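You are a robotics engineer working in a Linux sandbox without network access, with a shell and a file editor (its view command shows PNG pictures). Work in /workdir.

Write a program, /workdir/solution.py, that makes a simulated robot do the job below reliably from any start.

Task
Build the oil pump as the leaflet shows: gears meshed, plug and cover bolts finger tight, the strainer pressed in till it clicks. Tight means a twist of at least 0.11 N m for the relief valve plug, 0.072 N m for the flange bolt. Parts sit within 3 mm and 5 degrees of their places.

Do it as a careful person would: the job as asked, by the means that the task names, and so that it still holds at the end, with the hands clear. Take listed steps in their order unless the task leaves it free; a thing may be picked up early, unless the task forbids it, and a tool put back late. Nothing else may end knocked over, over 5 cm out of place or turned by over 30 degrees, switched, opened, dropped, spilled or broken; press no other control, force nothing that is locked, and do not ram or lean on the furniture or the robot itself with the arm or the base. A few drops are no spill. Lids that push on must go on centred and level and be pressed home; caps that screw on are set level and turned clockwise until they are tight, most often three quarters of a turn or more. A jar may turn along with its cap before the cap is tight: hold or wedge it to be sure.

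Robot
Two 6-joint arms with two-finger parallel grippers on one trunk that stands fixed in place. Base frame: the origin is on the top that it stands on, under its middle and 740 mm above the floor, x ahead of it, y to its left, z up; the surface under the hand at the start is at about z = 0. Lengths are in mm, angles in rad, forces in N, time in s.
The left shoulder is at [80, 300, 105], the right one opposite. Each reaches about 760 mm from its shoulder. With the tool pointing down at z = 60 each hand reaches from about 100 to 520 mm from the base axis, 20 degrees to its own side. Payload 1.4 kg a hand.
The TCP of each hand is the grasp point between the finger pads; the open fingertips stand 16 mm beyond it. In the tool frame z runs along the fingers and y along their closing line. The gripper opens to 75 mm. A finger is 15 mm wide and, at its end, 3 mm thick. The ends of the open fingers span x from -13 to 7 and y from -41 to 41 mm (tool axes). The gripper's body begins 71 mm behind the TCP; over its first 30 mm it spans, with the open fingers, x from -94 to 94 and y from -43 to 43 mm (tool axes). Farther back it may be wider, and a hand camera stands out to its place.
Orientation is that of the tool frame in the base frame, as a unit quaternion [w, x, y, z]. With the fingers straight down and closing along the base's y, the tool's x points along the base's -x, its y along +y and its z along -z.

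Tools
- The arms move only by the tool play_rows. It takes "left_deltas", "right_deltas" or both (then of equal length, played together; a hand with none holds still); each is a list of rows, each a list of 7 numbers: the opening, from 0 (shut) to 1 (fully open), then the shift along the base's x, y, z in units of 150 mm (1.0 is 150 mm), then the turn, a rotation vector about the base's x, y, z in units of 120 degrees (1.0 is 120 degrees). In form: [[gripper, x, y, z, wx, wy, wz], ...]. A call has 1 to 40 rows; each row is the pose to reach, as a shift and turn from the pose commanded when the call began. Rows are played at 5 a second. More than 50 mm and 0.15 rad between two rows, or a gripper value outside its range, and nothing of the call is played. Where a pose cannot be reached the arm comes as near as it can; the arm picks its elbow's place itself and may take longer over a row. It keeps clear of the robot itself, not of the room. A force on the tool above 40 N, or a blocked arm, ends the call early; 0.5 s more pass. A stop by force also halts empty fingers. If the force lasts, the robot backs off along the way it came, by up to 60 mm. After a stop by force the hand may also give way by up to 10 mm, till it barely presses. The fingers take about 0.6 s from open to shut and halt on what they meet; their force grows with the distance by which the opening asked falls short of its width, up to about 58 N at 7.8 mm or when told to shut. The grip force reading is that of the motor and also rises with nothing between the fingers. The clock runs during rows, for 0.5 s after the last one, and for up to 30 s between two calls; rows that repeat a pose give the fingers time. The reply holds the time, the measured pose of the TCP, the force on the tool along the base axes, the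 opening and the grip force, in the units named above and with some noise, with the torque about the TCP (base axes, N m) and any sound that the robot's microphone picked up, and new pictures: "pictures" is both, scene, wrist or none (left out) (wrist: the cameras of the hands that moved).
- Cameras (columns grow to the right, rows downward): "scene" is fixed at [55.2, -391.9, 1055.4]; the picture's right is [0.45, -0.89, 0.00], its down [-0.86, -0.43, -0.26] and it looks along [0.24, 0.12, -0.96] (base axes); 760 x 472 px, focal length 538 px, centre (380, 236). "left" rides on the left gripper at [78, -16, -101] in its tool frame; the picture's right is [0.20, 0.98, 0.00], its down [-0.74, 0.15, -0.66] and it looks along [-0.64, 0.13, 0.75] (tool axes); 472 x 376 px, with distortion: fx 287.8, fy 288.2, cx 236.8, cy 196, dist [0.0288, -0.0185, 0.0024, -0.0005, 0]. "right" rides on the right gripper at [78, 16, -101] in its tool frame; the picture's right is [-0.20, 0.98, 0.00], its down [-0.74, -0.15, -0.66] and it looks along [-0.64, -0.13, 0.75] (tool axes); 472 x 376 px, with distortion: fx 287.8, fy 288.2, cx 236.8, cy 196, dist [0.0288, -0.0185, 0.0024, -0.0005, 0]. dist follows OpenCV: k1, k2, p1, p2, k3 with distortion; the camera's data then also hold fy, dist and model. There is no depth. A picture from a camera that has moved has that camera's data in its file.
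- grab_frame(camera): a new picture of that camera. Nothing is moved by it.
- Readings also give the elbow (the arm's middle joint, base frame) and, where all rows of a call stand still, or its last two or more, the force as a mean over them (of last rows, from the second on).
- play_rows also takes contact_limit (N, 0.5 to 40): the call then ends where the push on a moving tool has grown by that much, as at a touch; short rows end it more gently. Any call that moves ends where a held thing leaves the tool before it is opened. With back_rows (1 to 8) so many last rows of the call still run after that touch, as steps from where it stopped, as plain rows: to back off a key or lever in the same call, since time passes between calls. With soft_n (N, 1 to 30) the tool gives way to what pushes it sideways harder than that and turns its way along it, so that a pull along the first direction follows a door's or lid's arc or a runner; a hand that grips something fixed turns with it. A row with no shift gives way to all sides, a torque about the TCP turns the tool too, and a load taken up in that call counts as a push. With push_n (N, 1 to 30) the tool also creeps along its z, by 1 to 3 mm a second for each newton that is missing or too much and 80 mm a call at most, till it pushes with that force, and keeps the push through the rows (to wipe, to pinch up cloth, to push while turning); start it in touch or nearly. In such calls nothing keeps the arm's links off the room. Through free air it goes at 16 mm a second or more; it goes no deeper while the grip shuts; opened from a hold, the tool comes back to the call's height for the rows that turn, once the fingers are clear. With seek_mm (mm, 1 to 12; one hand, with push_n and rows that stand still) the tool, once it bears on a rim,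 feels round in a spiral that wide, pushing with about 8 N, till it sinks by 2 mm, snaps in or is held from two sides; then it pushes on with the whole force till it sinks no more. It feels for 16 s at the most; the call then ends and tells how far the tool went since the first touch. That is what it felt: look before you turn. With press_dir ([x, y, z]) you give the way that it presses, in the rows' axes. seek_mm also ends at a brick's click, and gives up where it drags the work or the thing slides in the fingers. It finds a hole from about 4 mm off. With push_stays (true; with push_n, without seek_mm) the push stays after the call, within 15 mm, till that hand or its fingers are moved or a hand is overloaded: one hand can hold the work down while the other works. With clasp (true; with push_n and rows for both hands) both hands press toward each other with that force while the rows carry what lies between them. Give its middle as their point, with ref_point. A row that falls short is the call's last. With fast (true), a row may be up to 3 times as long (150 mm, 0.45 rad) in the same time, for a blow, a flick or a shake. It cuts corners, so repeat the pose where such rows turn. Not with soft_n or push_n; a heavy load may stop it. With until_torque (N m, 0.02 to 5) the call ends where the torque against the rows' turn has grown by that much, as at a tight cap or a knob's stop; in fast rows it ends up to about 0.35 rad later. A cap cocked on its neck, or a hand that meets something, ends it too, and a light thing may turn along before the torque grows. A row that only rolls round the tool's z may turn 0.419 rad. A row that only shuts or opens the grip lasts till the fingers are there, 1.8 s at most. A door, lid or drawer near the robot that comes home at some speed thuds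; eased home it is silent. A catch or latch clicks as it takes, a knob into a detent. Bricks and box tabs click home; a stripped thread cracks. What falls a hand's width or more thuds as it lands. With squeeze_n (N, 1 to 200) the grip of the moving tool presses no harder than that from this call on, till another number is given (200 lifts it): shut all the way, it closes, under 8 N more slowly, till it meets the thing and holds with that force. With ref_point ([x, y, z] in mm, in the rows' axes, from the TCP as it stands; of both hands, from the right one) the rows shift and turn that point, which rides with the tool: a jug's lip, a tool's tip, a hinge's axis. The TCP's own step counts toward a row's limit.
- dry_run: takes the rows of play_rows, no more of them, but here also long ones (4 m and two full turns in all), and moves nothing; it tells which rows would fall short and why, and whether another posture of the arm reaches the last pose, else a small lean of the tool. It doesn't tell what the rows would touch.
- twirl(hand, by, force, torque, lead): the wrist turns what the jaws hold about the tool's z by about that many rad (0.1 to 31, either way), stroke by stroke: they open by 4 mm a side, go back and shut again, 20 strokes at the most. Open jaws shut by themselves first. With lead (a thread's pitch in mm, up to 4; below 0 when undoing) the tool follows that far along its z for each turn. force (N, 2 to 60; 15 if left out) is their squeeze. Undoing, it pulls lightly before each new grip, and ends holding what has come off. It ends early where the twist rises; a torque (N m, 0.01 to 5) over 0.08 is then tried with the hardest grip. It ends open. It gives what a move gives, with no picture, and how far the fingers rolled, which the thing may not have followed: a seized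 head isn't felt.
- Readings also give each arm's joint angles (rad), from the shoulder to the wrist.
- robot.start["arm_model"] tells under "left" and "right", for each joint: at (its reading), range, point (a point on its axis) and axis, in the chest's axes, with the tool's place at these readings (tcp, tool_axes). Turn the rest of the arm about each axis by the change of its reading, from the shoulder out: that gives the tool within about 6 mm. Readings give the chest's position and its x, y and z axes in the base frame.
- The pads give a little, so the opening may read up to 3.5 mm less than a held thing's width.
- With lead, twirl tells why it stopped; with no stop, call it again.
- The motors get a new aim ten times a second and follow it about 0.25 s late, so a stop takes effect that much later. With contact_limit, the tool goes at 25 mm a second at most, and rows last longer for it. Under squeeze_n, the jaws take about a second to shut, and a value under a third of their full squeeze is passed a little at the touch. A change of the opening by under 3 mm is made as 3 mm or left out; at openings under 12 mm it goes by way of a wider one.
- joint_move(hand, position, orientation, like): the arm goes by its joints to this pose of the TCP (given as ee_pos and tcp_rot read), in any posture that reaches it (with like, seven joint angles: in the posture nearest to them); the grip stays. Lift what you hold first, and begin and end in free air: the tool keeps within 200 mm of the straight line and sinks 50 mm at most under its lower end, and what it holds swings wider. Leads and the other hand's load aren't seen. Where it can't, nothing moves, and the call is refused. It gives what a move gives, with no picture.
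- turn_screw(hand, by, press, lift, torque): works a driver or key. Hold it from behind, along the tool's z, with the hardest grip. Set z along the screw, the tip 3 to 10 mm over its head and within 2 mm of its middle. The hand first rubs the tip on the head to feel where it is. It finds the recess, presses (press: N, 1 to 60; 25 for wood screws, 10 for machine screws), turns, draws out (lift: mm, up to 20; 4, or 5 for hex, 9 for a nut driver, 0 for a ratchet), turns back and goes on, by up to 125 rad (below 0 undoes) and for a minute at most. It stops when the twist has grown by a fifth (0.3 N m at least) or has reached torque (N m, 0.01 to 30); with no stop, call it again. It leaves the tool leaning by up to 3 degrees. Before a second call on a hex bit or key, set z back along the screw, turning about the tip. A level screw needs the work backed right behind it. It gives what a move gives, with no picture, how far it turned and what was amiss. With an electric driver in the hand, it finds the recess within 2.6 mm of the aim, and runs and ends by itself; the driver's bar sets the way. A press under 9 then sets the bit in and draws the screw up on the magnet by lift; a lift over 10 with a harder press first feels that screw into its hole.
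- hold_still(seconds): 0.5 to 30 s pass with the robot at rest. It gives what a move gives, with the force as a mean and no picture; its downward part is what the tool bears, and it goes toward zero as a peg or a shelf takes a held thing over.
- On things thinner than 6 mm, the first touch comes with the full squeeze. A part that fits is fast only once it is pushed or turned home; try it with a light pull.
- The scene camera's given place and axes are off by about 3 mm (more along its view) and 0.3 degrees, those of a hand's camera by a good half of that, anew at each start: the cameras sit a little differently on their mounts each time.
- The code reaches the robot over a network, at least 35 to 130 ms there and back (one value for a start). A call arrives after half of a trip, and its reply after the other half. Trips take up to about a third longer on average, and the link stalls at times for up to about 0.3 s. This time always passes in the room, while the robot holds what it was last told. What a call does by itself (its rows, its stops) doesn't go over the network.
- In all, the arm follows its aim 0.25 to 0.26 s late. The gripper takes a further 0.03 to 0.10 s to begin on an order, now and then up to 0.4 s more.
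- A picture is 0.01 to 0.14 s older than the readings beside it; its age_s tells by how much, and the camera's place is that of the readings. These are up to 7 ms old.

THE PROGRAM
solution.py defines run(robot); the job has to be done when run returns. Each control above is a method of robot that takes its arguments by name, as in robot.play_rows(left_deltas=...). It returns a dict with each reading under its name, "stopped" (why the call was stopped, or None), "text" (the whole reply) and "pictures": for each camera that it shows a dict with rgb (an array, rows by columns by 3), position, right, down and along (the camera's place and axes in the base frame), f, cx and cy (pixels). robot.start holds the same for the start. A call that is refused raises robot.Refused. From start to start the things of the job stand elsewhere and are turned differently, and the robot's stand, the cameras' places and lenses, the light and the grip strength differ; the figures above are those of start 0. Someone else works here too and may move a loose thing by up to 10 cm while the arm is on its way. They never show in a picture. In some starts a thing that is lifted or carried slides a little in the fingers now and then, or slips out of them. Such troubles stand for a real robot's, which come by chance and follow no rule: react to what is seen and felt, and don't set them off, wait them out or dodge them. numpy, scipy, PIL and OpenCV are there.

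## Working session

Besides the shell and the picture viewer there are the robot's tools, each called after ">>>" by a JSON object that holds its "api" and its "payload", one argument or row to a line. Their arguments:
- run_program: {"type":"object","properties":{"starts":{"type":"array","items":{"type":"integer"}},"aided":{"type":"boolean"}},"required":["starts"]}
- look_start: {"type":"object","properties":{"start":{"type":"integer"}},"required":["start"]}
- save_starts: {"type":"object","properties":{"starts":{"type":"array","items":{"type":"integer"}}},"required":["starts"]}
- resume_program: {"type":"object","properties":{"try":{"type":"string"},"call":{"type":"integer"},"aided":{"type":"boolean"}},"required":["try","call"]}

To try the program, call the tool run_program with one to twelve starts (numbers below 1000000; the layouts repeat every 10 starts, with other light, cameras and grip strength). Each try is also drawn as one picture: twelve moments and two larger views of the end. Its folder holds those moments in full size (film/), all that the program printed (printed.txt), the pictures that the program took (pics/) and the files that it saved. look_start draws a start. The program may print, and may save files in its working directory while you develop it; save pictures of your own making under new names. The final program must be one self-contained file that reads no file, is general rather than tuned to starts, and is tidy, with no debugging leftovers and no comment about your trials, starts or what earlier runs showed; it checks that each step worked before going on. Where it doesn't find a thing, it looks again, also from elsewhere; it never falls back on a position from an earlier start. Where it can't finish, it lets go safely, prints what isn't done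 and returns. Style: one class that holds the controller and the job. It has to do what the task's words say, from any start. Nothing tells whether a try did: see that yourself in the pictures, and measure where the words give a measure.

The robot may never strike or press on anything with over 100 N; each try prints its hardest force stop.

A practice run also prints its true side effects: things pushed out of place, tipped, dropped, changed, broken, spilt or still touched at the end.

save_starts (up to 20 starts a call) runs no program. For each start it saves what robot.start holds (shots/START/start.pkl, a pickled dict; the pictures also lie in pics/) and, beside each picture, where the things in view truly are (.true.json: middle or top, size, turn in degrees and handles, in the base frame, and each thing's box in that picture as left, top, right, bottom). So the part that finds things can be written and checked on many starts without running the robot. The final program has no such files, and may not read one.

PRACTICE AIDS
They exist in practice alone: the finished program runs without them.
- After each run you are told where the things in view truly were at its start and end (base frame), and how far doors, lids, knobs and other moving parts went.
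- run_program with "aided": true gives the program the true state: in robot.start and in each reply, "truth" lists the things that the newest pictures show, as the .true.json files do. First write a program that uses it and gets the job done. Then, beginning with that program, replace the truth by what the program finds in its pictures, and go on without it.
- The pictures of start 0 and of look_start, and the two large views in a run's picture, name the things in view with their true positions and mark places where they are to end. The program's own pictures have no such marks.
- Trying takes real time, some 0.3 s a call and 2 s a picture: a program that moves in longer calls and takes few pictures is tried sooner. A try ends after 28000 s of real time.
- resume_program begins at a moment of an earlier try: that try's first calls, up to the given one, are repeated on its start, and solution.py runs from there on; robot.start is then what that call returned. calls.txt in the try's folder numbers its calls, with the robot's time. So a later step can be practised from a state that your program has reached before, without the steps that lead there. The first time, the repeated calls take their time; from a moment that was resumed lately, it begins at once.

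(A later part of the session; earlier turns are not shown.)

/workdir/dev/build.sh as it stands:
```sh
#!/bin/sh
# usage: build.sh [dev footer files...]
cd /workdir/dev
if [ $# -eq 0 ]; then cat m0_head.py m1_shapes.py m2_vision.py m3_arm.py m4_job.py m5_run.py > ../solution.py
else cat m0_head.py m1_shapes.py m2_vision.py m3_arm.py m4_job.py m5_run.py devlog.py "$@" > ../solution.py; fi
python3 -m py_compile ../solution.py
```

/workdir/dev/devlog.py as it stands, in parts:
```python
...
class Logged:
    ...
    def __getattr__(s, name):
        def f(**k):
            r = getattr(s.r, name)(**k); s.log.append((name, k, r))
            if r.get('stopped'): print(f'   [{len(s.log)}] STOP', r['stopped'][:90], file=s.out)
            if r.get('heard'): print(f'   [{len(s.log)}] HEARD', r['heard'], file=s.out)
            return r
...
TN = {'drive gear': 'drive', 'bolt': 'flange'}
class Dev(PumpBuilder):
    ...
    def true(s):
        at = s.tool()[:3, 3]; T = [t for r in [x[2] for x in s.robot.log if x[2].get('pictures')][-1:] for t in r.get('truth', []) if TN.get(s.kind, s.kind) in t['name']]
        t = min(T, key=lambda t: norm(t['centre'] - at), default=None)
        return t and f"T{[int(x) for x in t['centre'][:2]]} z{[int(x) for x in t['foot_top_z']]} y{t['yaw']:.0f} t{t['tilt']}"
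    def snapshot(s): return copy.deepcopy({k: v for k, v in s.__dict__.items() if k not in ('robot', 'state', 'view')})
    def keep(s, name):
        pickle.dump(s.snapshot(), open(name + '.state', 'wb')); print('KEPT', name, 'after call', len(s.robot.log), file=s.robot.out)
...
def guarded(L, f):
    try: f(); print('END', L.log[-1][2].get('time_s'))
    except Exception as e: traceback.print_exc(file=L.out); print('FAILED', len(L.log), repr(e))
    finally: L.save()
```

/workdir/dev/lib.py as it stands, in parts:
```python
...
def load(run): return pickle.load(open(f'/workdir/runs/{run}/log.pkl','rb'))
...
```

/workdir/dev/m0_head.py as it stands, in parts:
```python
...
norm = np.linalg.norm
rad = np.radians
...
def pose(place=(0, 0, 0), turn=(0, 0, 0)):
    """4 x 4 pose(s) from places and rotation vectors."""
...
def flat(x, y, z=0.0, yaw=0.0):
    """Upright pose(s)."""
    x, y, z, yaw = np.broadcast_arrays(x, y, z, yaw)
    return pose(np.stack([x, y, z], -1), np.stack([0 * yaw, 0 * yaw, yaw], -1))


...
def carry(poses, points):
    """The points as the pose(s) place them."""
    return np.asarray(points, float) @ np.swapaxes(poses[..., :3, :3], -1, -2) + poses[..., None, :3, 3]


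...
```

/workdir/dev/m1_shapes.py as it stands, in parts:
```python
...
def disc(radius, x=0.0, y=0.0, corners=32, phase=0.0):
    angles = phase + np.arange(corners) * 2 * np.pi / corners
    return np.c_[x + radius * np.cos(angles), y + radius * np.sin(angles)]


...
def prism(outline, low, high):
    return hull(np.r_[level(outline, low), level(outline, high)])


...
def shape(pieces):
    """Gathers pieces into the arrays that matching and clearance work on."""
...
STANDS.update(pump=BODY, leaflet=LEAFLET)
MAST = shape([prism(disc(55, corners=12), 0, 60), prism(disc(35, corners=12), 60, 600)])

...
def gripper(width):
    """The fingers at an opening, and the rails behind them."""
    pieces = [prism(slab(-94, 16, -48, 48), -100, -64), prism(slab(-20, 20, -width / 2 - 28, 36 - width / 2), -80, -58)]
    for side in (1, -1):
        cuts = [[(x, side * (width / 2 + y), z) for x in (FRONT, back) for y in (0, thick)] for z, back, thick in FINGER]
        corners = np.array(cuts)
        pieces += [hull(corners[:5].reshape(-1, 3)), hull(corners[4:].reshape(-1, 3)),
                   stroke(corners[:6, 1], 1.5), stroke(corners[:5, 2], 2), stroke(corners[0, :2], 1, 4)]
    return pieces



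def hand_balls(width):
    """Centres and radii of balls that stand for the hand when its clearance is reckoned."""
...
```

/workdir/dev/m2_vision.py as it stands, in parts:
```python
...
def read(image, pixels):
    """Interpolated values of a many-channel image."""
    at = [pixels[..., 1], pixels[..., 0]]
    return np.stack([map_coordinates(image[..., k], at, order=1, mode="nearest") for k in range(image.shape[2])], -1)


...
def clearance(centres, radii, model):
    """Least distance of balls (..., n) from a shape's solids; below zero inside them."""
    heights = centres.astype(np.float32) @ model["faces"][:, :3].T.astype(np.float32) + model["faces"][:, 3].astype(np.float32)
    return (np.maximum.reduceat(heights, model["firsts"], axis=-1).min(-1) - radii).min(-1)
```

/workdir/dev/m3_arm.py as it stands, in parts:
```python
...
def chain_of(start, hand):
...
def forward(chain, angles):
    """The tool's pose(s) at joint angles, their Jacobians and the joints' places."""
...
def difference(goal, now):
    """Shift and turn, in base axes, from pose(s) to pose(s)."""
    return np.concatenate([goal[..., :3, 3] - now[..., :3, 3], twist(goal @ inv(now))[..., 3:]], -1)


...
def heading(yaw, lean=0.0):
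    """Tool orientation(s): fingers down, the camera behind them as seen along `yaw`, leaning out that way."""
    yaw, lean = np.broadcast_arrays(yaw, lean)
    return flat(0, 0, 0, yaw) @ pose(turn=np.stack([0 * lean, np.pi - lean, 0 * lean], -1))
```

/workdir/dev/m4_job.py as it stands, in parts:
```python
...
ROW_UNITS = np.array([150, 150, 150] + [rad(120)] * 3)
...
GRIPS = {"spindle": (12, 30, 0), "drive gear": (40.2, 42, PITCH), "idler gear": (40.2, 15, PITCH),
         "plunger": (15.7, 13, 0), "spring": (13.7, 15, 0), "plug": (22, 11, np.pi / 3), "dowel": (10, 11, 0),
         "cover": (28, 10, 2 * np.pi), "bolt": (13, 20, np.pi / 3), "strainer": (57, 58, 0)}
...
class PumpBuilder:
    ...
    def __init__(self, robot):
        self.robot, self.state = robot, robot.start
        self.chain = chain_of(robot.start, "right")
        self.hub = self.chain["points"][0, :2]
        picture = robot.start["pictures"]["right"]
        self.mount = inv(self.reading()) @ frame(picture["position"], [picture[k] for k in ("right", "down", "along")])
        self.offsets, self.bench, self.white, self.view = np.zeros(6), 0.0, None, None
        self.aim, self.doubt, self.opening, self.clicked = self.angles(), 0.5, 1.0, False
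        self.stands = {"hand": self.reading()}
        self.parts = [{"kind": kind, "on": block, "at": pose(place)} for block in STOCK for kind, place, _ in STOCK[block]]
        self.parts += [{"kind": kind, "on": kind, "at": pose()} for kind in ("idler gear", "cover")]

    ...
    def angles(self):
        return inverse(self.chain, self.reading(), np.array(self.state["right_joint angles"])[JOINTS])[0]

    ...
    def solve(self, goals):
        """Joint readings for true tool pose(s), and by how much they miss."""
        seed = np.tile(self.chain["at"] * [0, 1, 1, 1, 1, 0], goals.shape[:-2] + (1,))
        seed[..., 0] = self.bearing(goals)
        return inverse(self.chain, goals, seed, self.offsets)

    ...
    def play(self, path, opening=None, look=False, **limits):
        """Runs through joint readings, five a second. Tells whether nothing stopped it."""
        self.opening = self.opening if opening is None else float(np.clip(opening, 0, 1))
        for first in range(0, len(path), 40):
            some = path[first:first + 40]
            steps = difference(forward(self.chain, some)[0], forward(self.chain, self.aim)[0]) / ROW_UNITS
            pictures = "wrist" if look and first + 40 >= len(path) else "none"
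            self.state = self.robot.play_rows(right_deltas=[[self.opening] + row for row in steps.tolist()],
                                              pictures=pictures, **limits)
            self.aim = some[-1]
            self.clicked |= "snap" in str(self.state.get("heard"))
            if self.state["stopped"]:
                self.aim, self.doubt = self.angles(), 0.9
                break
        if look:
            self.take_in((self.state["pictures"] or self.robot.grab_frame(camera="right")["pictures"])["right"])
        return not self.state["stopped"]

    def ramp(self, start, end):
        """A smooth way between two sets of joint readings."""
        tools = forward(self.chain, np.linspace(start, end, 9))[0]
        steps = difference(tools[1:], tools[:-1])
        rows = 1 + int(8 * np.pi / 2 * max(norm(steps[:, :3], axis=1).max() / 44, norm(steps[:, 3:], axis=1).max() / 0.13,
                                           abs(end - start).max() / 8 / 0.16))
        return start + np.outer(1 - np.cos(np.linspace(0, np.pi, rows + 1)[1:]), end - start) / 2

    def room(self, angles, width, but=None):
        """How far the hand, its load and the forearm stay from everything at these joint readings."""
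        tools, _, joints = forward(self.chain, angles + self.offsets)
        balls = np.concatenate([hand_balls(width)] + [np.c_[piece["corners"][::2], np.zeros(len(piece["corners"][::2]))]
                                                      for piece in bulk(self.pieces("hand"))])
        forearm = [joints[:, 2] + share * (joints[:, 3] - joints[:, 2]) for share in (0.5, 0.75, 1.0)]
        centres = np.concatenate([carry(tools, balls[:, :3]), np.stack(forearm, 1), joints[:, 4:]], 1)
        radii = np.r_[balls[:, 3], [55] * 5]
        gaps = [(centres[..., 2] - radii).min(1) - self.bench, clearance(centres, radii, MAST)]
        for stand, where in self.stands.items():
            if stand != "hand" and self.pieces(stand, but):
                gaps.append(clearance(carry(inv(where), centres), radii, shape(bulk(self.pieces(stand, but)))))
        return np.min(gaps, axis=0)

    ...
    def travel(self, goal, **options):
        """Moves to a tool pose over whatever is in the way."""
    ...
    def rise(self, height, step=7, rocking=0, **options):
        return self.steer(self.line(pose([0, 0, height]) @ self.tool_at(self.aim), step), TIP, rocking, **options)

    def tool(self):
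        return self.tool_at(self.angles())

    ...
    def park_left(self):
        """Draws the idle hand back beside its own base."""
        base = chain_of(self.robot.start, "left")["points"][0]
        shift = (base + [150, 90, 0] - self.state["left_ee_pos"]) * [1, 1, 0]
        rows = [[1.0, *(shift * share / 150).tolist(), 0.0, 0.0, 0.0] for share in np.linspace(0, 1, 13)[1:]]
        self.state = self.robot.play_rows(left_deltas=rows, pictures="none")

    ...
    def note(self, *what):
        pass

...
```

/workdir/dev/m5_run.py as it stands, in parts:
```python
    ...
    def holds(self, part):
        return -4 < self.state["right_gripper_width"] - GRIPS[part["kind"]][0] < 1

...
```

View /workdir/v/a.png

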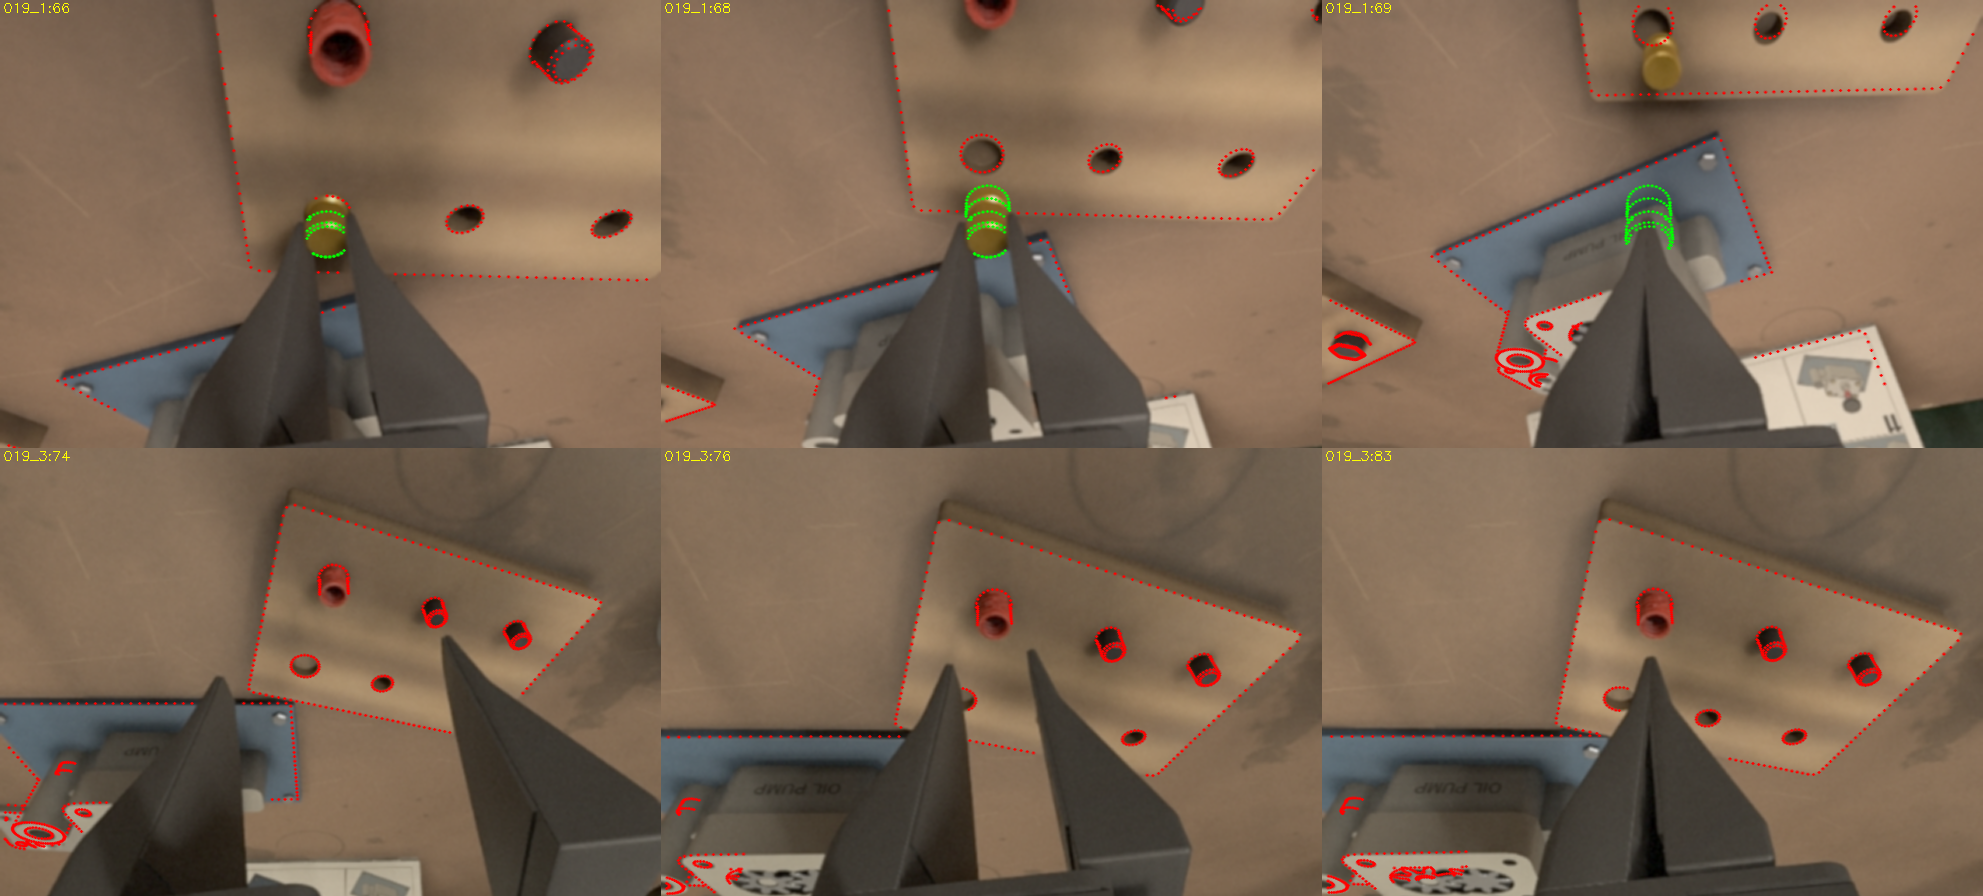

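```bash
cd /workdir/dev; python3 -c "
from lib import *
st,log=load('019_start3')
print({k:v for k,v in log[74][2].items() if k not in ('text','pictures','truth')})
st,log=load('019_start1')
print(log[68][2]['text'][-900:]); print(np.array(log[68][1]['right_deltas'])*[1,150,150,150,120,120,120]); print(log[67][2]['right_ee_pos'],log[68][2]['right_ee_pos'])
for t in log[68][2]['truth']: print(t)
"
cat > x14.py <<'E'
def run(robot):
    L=Logged(robot); j=Dev(L); j.park_left()
    j.play(j.ramp(j.aim, j.solve(pose([*(j.hub+[170,170]),150])@heading(rad(45),0))[0]))
    out=[]; first=True
    for bearing in (45,):
      for lean in (-20,-10,0,7,14,25):
        for roll in (-90,-60,-30,0,30,60,90):
          row=[]
          for z in (35,):
            lo,hi=60,260
            for it in range(6):
                r=(lo+hi)/2; b=rad(bearing)
                goal=pose([*(j.hub+r*np.array([np.cos(b),np.sin(b)])),z])@heading(b+rad(roll),rad(lean))@pose([0,0,-16])
                q,miss=j.solve(goal)
                step=difference(goal,forward(j.chain,j.aim)[0])/ROW_UNITS
                rep=robot.dry_run(right_deltas=[[0.4]+step.tolist()])
                if first or (it==1 and lean==0 and roll==0): print(r,rep['text'][-500:], [k for k in rep]); first=False
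                bad='short' in rep['text'] and 'would' in rep['text'] and 'body' in rep['text'] or miss>1
                out.append((bearing,lean,roll,z,r,float(miss),rep['text'],goal,q))
                if bad: lo=r
                else: hi=r
            row.append(round(hi))
          print(lean,roll,row,end=' | ')
        print()
    pickle.dump(out,open('dry.pkl','wb'))
E
./build.sh x14.py
```

```text
{'stopped': None, 'time_s': 193.7, 'left_ee_pos': [209.6, 390.1, 132.4], 'left_tcp_rot': [0.003, -0.006, 1.0, -0.002], 'left_force': [0.2, -1.0, 0.4], 'left_wrist_torque': [0.0, -0.03, 0.02], 'left_gripper_width': 75.1, 'left_finger_force': 0.1, 'left_joint angles': [-0.443, -0.227, 0.0, 1.995, 1.368, 1.564, -0.431], 'left_elbow': [23.9, 282.8, 362.0], 'right_ee_pos': [154.1, -189.0, 86.4], 'right_tcp_rot': [0.046, -0.453, 0.889, 0.04], 'right_force': [0.4, -0.1, 2.1], 'right_wrist_torque': [-0.07, -0.03, -0.03], 'right_gripper_width': 25.4, 'right_finger_force': 0.0, 'right_joint angles': [0.848, -0.433, 0.0, 2.3, 1.157, 1.531, -0.091], 'right_elbow': [0.1, -367.9, 345.1], 'right hand out of reach, approached as far as the arm can': "row 2 (row 2: the arm would meet the robot's body; short by 10.0 mm and 0.0 rad)", "right joints allow a turn about the tool's z of": [2.443, -2.094], 'chest position': [-0.1, -0.0, 105.0], 'chest axes': [[1.0, 0.0, 0.0], [0.0, 1.0, 0.0], [0.0, 0.0, 1.0]]}
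time_s: 177.5
left_ee_pos: [211.7, 389.2, 124.6]
left_tcp_rot: [0.003, -0.007, 1.0, -0.002]
left_force: [-0.5, 0.3, -0.5]
left_wrist_torque: [0.02, 0.0, 0.01]
left_gripper_width: 75.0
left_finger_force: 0.0
left_joint angles: [-0.435, -0.22, 0.0, 2.021, 1.337, 1.566, -0.422]
left_elbow: [25.9, 284.0, 363.1]
right_ee_pos: [241.5, -173.5, 126.8]
right_tcp_rot: [0.082, -0.277, 0.957, 0.017]
right_force: [1.4, 1.4, 1.3]
right_wrist_torque: [0.02, -0.02, 0.03]
right_gripper_width: 0.0
right_finger_force: 42.9
right_joint angles: [0.614, -0.182, 0.0, 1.967, 1.189, 1.592, 0.051]
right_elbow: [37.0, -316.0, 364.9]
right joints allow a turn about the tool's z of: [2.094, -2.269]
chest position: [0.1, 0.0, 105.0]
chest axes: [[1.0, 0.0, 0.0], [0.0, 1.0, 0.0], [0.0, 0.0, 1.0]]
stopped in row 5 (right hand): the held thing left the tool; the commanded pose is now the measured one
[[  0.     0.19   0.15  19.23   0.    -0.     0.  ]
 [  0.    -0.84  -0.68  38.55   0.    -0.     0.  ]
 [  0.     4.97   0.8   40.75  -0.04   0.06  -0.6 ]
 [  0.    22.2    4.45  46.32  -0.14   0.25  -2.33]
 [  0.    49.85   8.06  52.69  -0.28   0.55  -4.99]
 [  0.    85.3    8.84  56.87  -0.43   0.92  -8.25]
 [  0.   124.01   4.78  56.88  -0.54   1.33 -11.71]
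 [  0.   160.31  -3.94  52.78  -0.62   1.73 -14.97]
 [  0.   189.18 -14.64  46.54  -0.66   2.06 -17.62]
 [  0.   207.39 -23.35  41.12  -0.68   2.27 -19.36]
 [  0.   213.56 -26.69  38.99  -0.68   2.35 -19.96]
 [  0.   213.59 -26.69  38.15  -0.68   2.35 -19.96]]
[211.2, -178.1, 76.2] [241.5, -173.5, 126.8]
{'name': 'idler spindle', 'centre': [376.0, -163.0, 50.0], 'size': [12.0, 12.0, 43.0], 'yaw': -90.0, 'tilt': 0, 'foot_top_z': [28.0, 71.0]}
{'name': 'drive gear', 'centre': [353.0, -140.0, 45.0], 'size': [40.0, 40.0, 54.0], 'yaw': -90.0, 'tilt': 0, 'foot_top_z': [18.0, 72.0]}
{'name': 'idler gear', 'centre': [376.0, -163.0, 59.0], 'size': [40.0, 40.0, 26.0], 'yaw': -67.0, 'tilt': 0, 'foot_top_z': [46.0, 72.0]}
{'name': 'relief plunger', 'centre': [216.0, -180.0, 33.0], 'size': [16.0, 16.0, 22.0], 'yaw': -68.0, 'tilt': 0, 'foot_top_z': [22.0, 44.0]}
{'name': 'relief spring', 'centre': [155.0, -206.0, 25.0], 'size': [14.0, 14.0, 26.0], 'yaw': -70.0, 'tilt': 0, 'foot_top_z': [12.0, 38.0]}
{'name': 'pump cover', 'centre': [553.0, -171.0, 13.0], 'size': [104.0, 80.0, 26.0], 'yaw': -40.0, 'tilt': 0, 'foot_top_z': [0.0, 26.0]}
{'name': 'dowel', 'centre': [119.0, -108.0, 24.0], 'size': [10.0, 10.0, 20.0], 'yaw': -70.0, 'tilt': 0, 'foot_top_z': [14.0, 34.0]}
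{'name': 'dowel', 'centre': [136.0, -155.0, 24.0], 'size': [10.0, 10.0, 20.0], 'yaw': -70.0, 'tilt': 0, 'foot_top_z': [14.0, 34.0]}
{'name': 'relief valve plug', 'centre': [515.0, -346.0, 27.0], 'size': [22.0, 25.0, 20.0], 'yaw': -39.0, 'tilt': 0, 'foot_top_z': [17.0, 37.0]}
{'name': 'oil strainer', 'centre': [579.0, -402.0, 44.0], 'size': [57.0, 57.0, 70.0], 'yaw': -39.0, 'tilt': 0, 'foot_top_z': [9.0, 79.0]}
{'name': 'flange bolt', 'centre': [471.0, -385.0, 25.0], 'size': [17.0, 17.0, 26.0], 'yaw': -39.0, 'tilt': 0, 'foot_top_z': [12.0, 38.0]}
{'name': 'flange bolt', 'centre': [502.0, -410.0, 25.0], 'size': [17.0, 17.0, 26.0], 'yaw': -22.0, 'tilt': 0, 'foot_top_z': [12.0, 38.0]}
{'name': 'flange bolt', 'centre': [533.0, -435.0, 25.0], 'size': [17.0, 17.0, 26.0], 'yaw': -5.0, 'tilt': 0, 'foot_top_z': [12.0, 38.0]}
{'name': 'flange bolt', 'centre': [564.0, -460.0, 25.0], 'size': [17.0, 17.0, 26.0], 'yaw': 12.0, 'tilt': 0, 'foot_top_z': [12.0, 38.0]}
{'name': 'wide parts block', 'centre': [164.0, -144.0, 11.0], 'size': [170.0, 116.0, 22.0], 'yaw': -70.0, 'tilt': 0, 'foot_top_z': [0.0, 22.0]}
{'name': 'bolt block', 'centre': [538.0, -397.0, 11.0], 'size': [170.0, 116.0, 22.0], 'yaw': -39.0, 'tilt': 0, 'foot_top_z': [0.0, 22.0]}
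```

>>> {"api": "run_program", "payload": {
  "starts": [3],
  "aided": true
}}

```text
start 3: the program ran to its end; ended at 21 s after 254 calls; force stops 0; side effects: none; picture: runs/020_start3/film.png
truly, at the start (base frame, mm): idler spindle middle [186.0, -115.0, 30.0], turned -61.0 degrees; drive gear middle [160.0, -66.0, 33.0], turned -61.0 degrees; idler gear middle [308.0, 31.0, 13.0], turned -21.0 degrees; relief plunger middle [211.0, -158.0, 25.0], turned -61.0 degrees; relief spring middle [160.0, -186.0, 25.0], turned -61.0 degrees; pump cover middle [562.0, -174.0, 13.0], turned -56.0 degrees; dowel middle [109.0, -95.0, 24.0], turned -61.0 degrees; dowel middle [133.0, -138.0, 24.0], turned -61.0 degrees; relief valve plug middle [550.0, -327.0, 27.0], turned -40.0 degrees; oil strainer middle [614.0, -383.0, 44.0], turned -40.0 degrees; flange bolt middle [506.0, -365.0, 25.0], turned -40.0 degrees; flange bolt middle [537.0, -391.0, 25.0], turned -23.0 degrees; flange bolt middle [567.0, -416.0, 25.0], turned -6.0 degrees; flange bolt middle [598.0, -442.0, 25.0], turned 11.0 degrees; pump leaflet middle [561.0, 79.0, 133.0], turned -44.0 degrees; wide parts block middle [160.0, -124.0, 11.0], turned -61.0 degrees
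truly, at the end (base frame, mm): idler spindle middle [186.0, -115.0, 30.0], turned -61.0 degrees; drive gear middle [160.0, -66.0, 33.0], turned -61.0 degrees; idler gear middle [308.0, 31.0, 13.0], turned -21.0 degrees; relief plunger middle [211.0, -158.0, 25.0], turned -61.0 degrees; relief spring middle [160.0, -186.0, 25.0], turned -61.0 degrees; pump cover middle [562.0, -174.0, 13.0], turned -56.0 degrees; dowel middle [109.0, -95.0, 24.0], turned -61.0 degrees; dowel middle [133.0, -138.0, 24.0], turned -61.0 degrees; relief valve plug middle [550.0, -327.0, 27.0], turned -40.0 degrees; oil strainer middle [614.0, -383.0, 44.0], turned -40.0 degrees; flange bolt middle [506.0, -365.0, 25.0], turned -40.0 degrees; flange bolt middle [537.0, -391.0, 25.0], turned -23.0 degrees; flange bolt middle [567.0, -416.0, 25.0], turned -6.0 degrees; wide parts block middle [160.0, -124.0, 11.0], turned -61.0 degrees; pump leaflet middle [561.0, 79.0, 133.0], turned -44.0 degrees; bolt block middle [573.0, -378.0, 11.0], turned -40.0 degrees
160.0 every row is in reach ['stopped', 'text', 'every row is in reach', 'truth', 'pictures']
-20 -90 [126] | -20 -60 [94] | -20 -30 [82] | -20 0 [101] | -20 30 [116] | -20 60 [122] | -20 90 [141] | 
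-10 -90 [129] | -10 -60 [107] | -10 -30 [79] | -10 0 [126] | -10 30 [126] | -10 60 [122] | -10 90 [135] | 
0 -90 [132] | 0 -60 [119] | 0 -30 [85] | 110.0 right hand would fall short: row 1 (row 1: the arm would meet the robot's body; short by 34.0 mm and 0.0 rad; no clear posture reaches the last pose from here; it does with the tool turned by [-0.367, -0.367, 0.0] rad about the base axes) ['stopped', 'text', 'right hand would fall short', 'truth', 'pictures']
0 0 [151] | 0 30 [148] | 0 60 [122] | 0 90 [129] | 
7 -90 [132] | 7 -60 [126] | 7 -30 [94] | 7 0 [166] | 7 30 [157] | 7 60 [129] | 7 90 [129] | 
14 -90 [132] | 14 -60 [132] | 14 -30 [104] | 14 0 [185] | 14 30 [166] | 14 60 [135] | 14 90 [132] | 
25 -90 [129] | 25 -60 [141] | 25 -30 [119] | 25 0 [213] | 25 30 [182] | 25 60 [141] | 25 90 [129] |
```

```bash
cd /workdir/dev
python3 -c "
from lib import *
st,log=load('019_start3'); ch=chain_of(st,'right'); hub=ch['points'][0,:2]; print(ch['points'])
D=pickle.load(open('../runs/020_start3/dry.pkl','rb'))
B=hand_balls(30)
res={}
for b,lean,roll,z,r,miss,text,goal,q in D:
    c=carry(goal,B[:,:3]); d=norm(c[:,:2]-hub,axis=1)-B[:,3]; k=d.argmin()
    J=forward(ch,q)[2]
    res.setdefault((lean,roll),[]).append((r,'body' in text,miss>1,d[k],c[k,2],norm(J[3:,:2]-hub,axis=1),J[3:,2],q[2]))
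for k,v in res.items():
    ok=[x for x in v if not x[1] and not x[2]]; x=min(ok,key=lambda x:x[0]); bad=max([y for y in v if y[1] or y[2]],key=lambda y:y[0],default=None)
    print(k,round(x[0]),'gap %.0f at z %.0f'%x[3:5],x[5].round(),x[6].round(),'%.2f'%x[7],bad and bad[1:3])
"
```

```text
[[  59.9 -300.    64.1]
 [  70.2 -317.1  105. ]
 [  73.3 -322.2  369. ]
 [ 203.3 -538.3  371.1]
 [ 223.4 -571.7  296.8]
 [ 202.6 -537.8  261.8]]
(-20, -90) 126 gap 70 at z 129 [180. 201. 155.] [263. 182. 158.] 2.48 (True, False)
(-20, -60) 94 gap 67 at z 129 [194. 209. 161.] [262. 179. 158.] 2.44 (True, False)
(-20, -30) 82 gap 42 at z 173 [204. 217. 168.] [261. 178. 158.] 2.41 (True, False)
(-20, 0) 101 gap 44 at z 173 [230. 241. 192.] [261. 178. 158.] 2.32 (True, False)
(-20, 30) 116 gap 54 at z 173 [237. 250. 201.] [261. 178. 158.] 2.29 (True, False)
(-20, 60) 122 gap 68 at z 173 [218. 234. 186.] [262. 180. 158.] 2.36 (True, False)
(-20, 90) 141 gap 85 at z 129 [191. 214. 168.] [264. 183. 158.] 2.45 (True, False)
(-10, -90) 129 gap 68 at z 133 [156. 188. 146.] [281. 203. 172.] 2.49 (True, False)
(-10, -60) 107 gap 65 at z 133 [169. 197. 153.] [280. 201. 172.] 2.46 (True, False)
(-10, -30) 79 gap 31 at z 165 [161. 187. 143.] [280. 200. 172.] 2.48 (True, False)
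(-10, 0) 126 gap 45 at z 165 [213. 240. 194.] [280. 200. 172.] 2.32 (True, False)
(-10, 30) 126 gap 44 at z 165 [206. 233. 188.] [280. 200. 172.] 2.35 (True, False)
(-10, 60) 122 gap 64 at z 165 [183. 212. 168.] [280. 201. 172.] 2.42 (True, False)
(-10, 90) 135 gap 75 at z 133 [161. 194. 152.] [281. 204. 172.] 2.48 (True, False)
(0, -90) 132 gap 70 at z 135 [139. 179. 139.] [291. 217. 182.] 2.50 (True, False)
(0, -60) 119 gap 64 at z 135 [146. 186. 146.] [291. 217. 182.] 2.48 (True, False)
(0, -30) 85 gap 33 at z 153 [125. 165. 125.] [291. 217. 182.] 2.53 (True, False)
(0, 0) 151 gap 48 at z 153 [195. 234. 195.] [291. 217. 182.] 2.35 (True, False)
(0, 30) 148 gap 50 at z 153 [187. 226. 187.] [291. 217. 182.] 2.37 (True, False)
(0, 60) 122 gap 65 at z 153 [149. 189. 149.] [291. 217. 182.] 2.47 (True, False)
(0, 90) 129 gap 67 at z 135 [136. 176. 136.] [291. 217. 182.] 2.50 (True, False)
(7, -90) 132 gap 71 at z 134 [132. 173. 134.] [295. 222. 186.] 2.50 (True, False)
(7, -60) 126 gap 63 at z 134 [132. 177. 140.] [295. 224. 186.] 2.50 (True, False)
(7, -30) 94 gap 38 at z 143 [105. 153. 117.] [295. 226. 186.] 2.55 (True, False)
(7, 0) 166 gap 50 at z 143 [179. 227. 192.] [295. 226. 186.] 2.38 (True, False)
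(7, 30) 157 gap 50 at z 143 [168. 215. 180.] [295. 226. 186.] 2.41 (True, False)
(7, 60) 129 gap 66 at z 134 [135. 180. 143.] [295. 224. 186.] 2.49 (True, False)
(7, 90) 129 gap 68 at z 134 [129. 170. 131.] [295. 222. 186.] 2.51 (True, False)
(14, -90) 132 gap 70 at z 138 [132. 171. 132.] [297. 222. 188.] 2.49 (True, False)
(14, -60) 132 gap 63 at z 132 [122. 170. 136.] [296. 227. 188.] 2.52 (True, False)
(14, -30) 104 gap 42 at z 132 [ 87. 141. 110.] [295. 231. 188.] 2.58 (True, False)
(14, 0) 185 gap 56 at z 131 [166. 222. 192.] [294. 232. 188.] 2.42 (True, False)
(14, 30) 166 gap 52 at z 131 [149. 204. 172.] [295. 231. 188.] 2.46 (True, False)
(14, 60) 135 gap 66 at z 132 [125. 174. 139.] [296. 227. 188.] 2.51 (True, False)
(14, 90) 132 gap 70 at z 138 [132. 171. 132.] [297. 222. 188.] 2.49 (True, False)
(25, -90) 129 gap 67 at z 148 [143. 173. 131.] [292. 214. 187.] 2.48 (True, False)
(25, -60) 141 gap 65 at z 126 [118. 166. 132.] [292. 224. 187.] 2.54 (True, False)
(25, -30) 119 gap 40 at z 126 [ 65. 126. 101.] [289. 232. 187.] 2.63 (True, False)
(25, 0) 213 gap 68 at z 109 [145. 212. 191.] [286. 236. 187.] 2.50 (True, False)
(25, 30) 182 gap 58 at z 109 [125. 188. 163.] [288. 233. 187.] 2.54 (True, False)
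(25, 60) 141 gap 65 at z 126 [118. 166. 132.] [292. 224. 187.] 2.54 (True, False)
(25, 90) 129 gap 67 at z 148 [144. 173. 131.] [292. 214. 187.] 2.48 (True, False)
```

```bash
cd /workdir/dev; python3 - <<'E'
import re
s=open('m1_shapes.py').read()
s=s.replace('''MAST = shape([prism(disc(55, corners=12), 0, 60), prism(disc(35, corners=12), 60, 600)])''','''MAST = [prism(disc(55, corners=12), 0, 60), prism(disc(35, corners=12), 60, 600)]''')
s=s.replace("    return pieces\n\n\n\ndef hand_balls","    return pieces\n\n\ndef hand_balls")
open('m1_shapes.py','w').write(s)
s=open('m4_job.py').read()
s=s.replace('''        picture = robot.start["pictures"]["right"]
''','''        self.body = shape(MAST + [prism(disc(68, *self.hub, 16), 0, 165)])
        picture = robot.start["pictures"]["right"]
''')
s=s.replace("clearance(centres, radii, MAST)","clearance(centres, radii, self.body)")
s=s.replace('''            if self.state["stopped"]:
                self.aim, self.doubt = self.angles(), 0.9
''','''            stopped = self.state["stopped"] or "out of reach" in self.state["text"]
            if stopped:
                self.aim, self.doubt = self.angles(), 0.9
''').replace('''        return not self.state["stopped"]

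    def ramp''','''        return not stopped

    def ramp''')
open('m4_job.py','w').write(s)
s=open('devlog.py').read()
s=s.replace('''            if r.get('heard')''','''            if 'out of reach' in r['text']: print(f'   [{len(s.log)}] REACH', r['text'].split('out of reach')[1][40:140], file=s.out)
            if r.get('heard')''')
open('devlog.py','w').write(s)
E
cat > x15.py <<'E'
class Quick(Dev):
    def tighten(s, part, home): return Dev.tighten(s, part, home, 1)
    def fit(s, *step):
        part = s.part(step[0])
        try: Dev.fit(s, *step)
        except RuntimeError as e:
            s.note('TROUBLE', 'GAVE UP', e, s.true())
            s.keep('lost%d' % len(s.robot.log))
            at = s.tool()[:3, 3]; b = s.bearing(s.tool())
            if part['on'] == 'hand' and s.holds(part): s.play(s.aim[None], opening=(GRIPS[step[0]][0] + 8) / 75); s.rise(30)
            if part['on'] != 'pump': part.update(on='pump', at=flat(*step[1], step[4]))
            for roll, lean in ((0, 15), (50, 10), (-50, 10)):
                s.travel(pose([*at[:2], 140]) @ heading(b + rad(roll), rad(lean)), opening=1.0, look=True); s.robot.fits.append((len(s.robot.log), ('lost',), s.snapshot()))
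            print('   ', [(t['name'], t['centre'], t['tilt']) for t in s.state['truth'] if TN.get(s.kind, s.kind) in t['name']])
def run(robot):
    L=Logged(robot); guarded(L, Quick(L).build)
E
./build.sh x15.py
```

```text
(no output)
```

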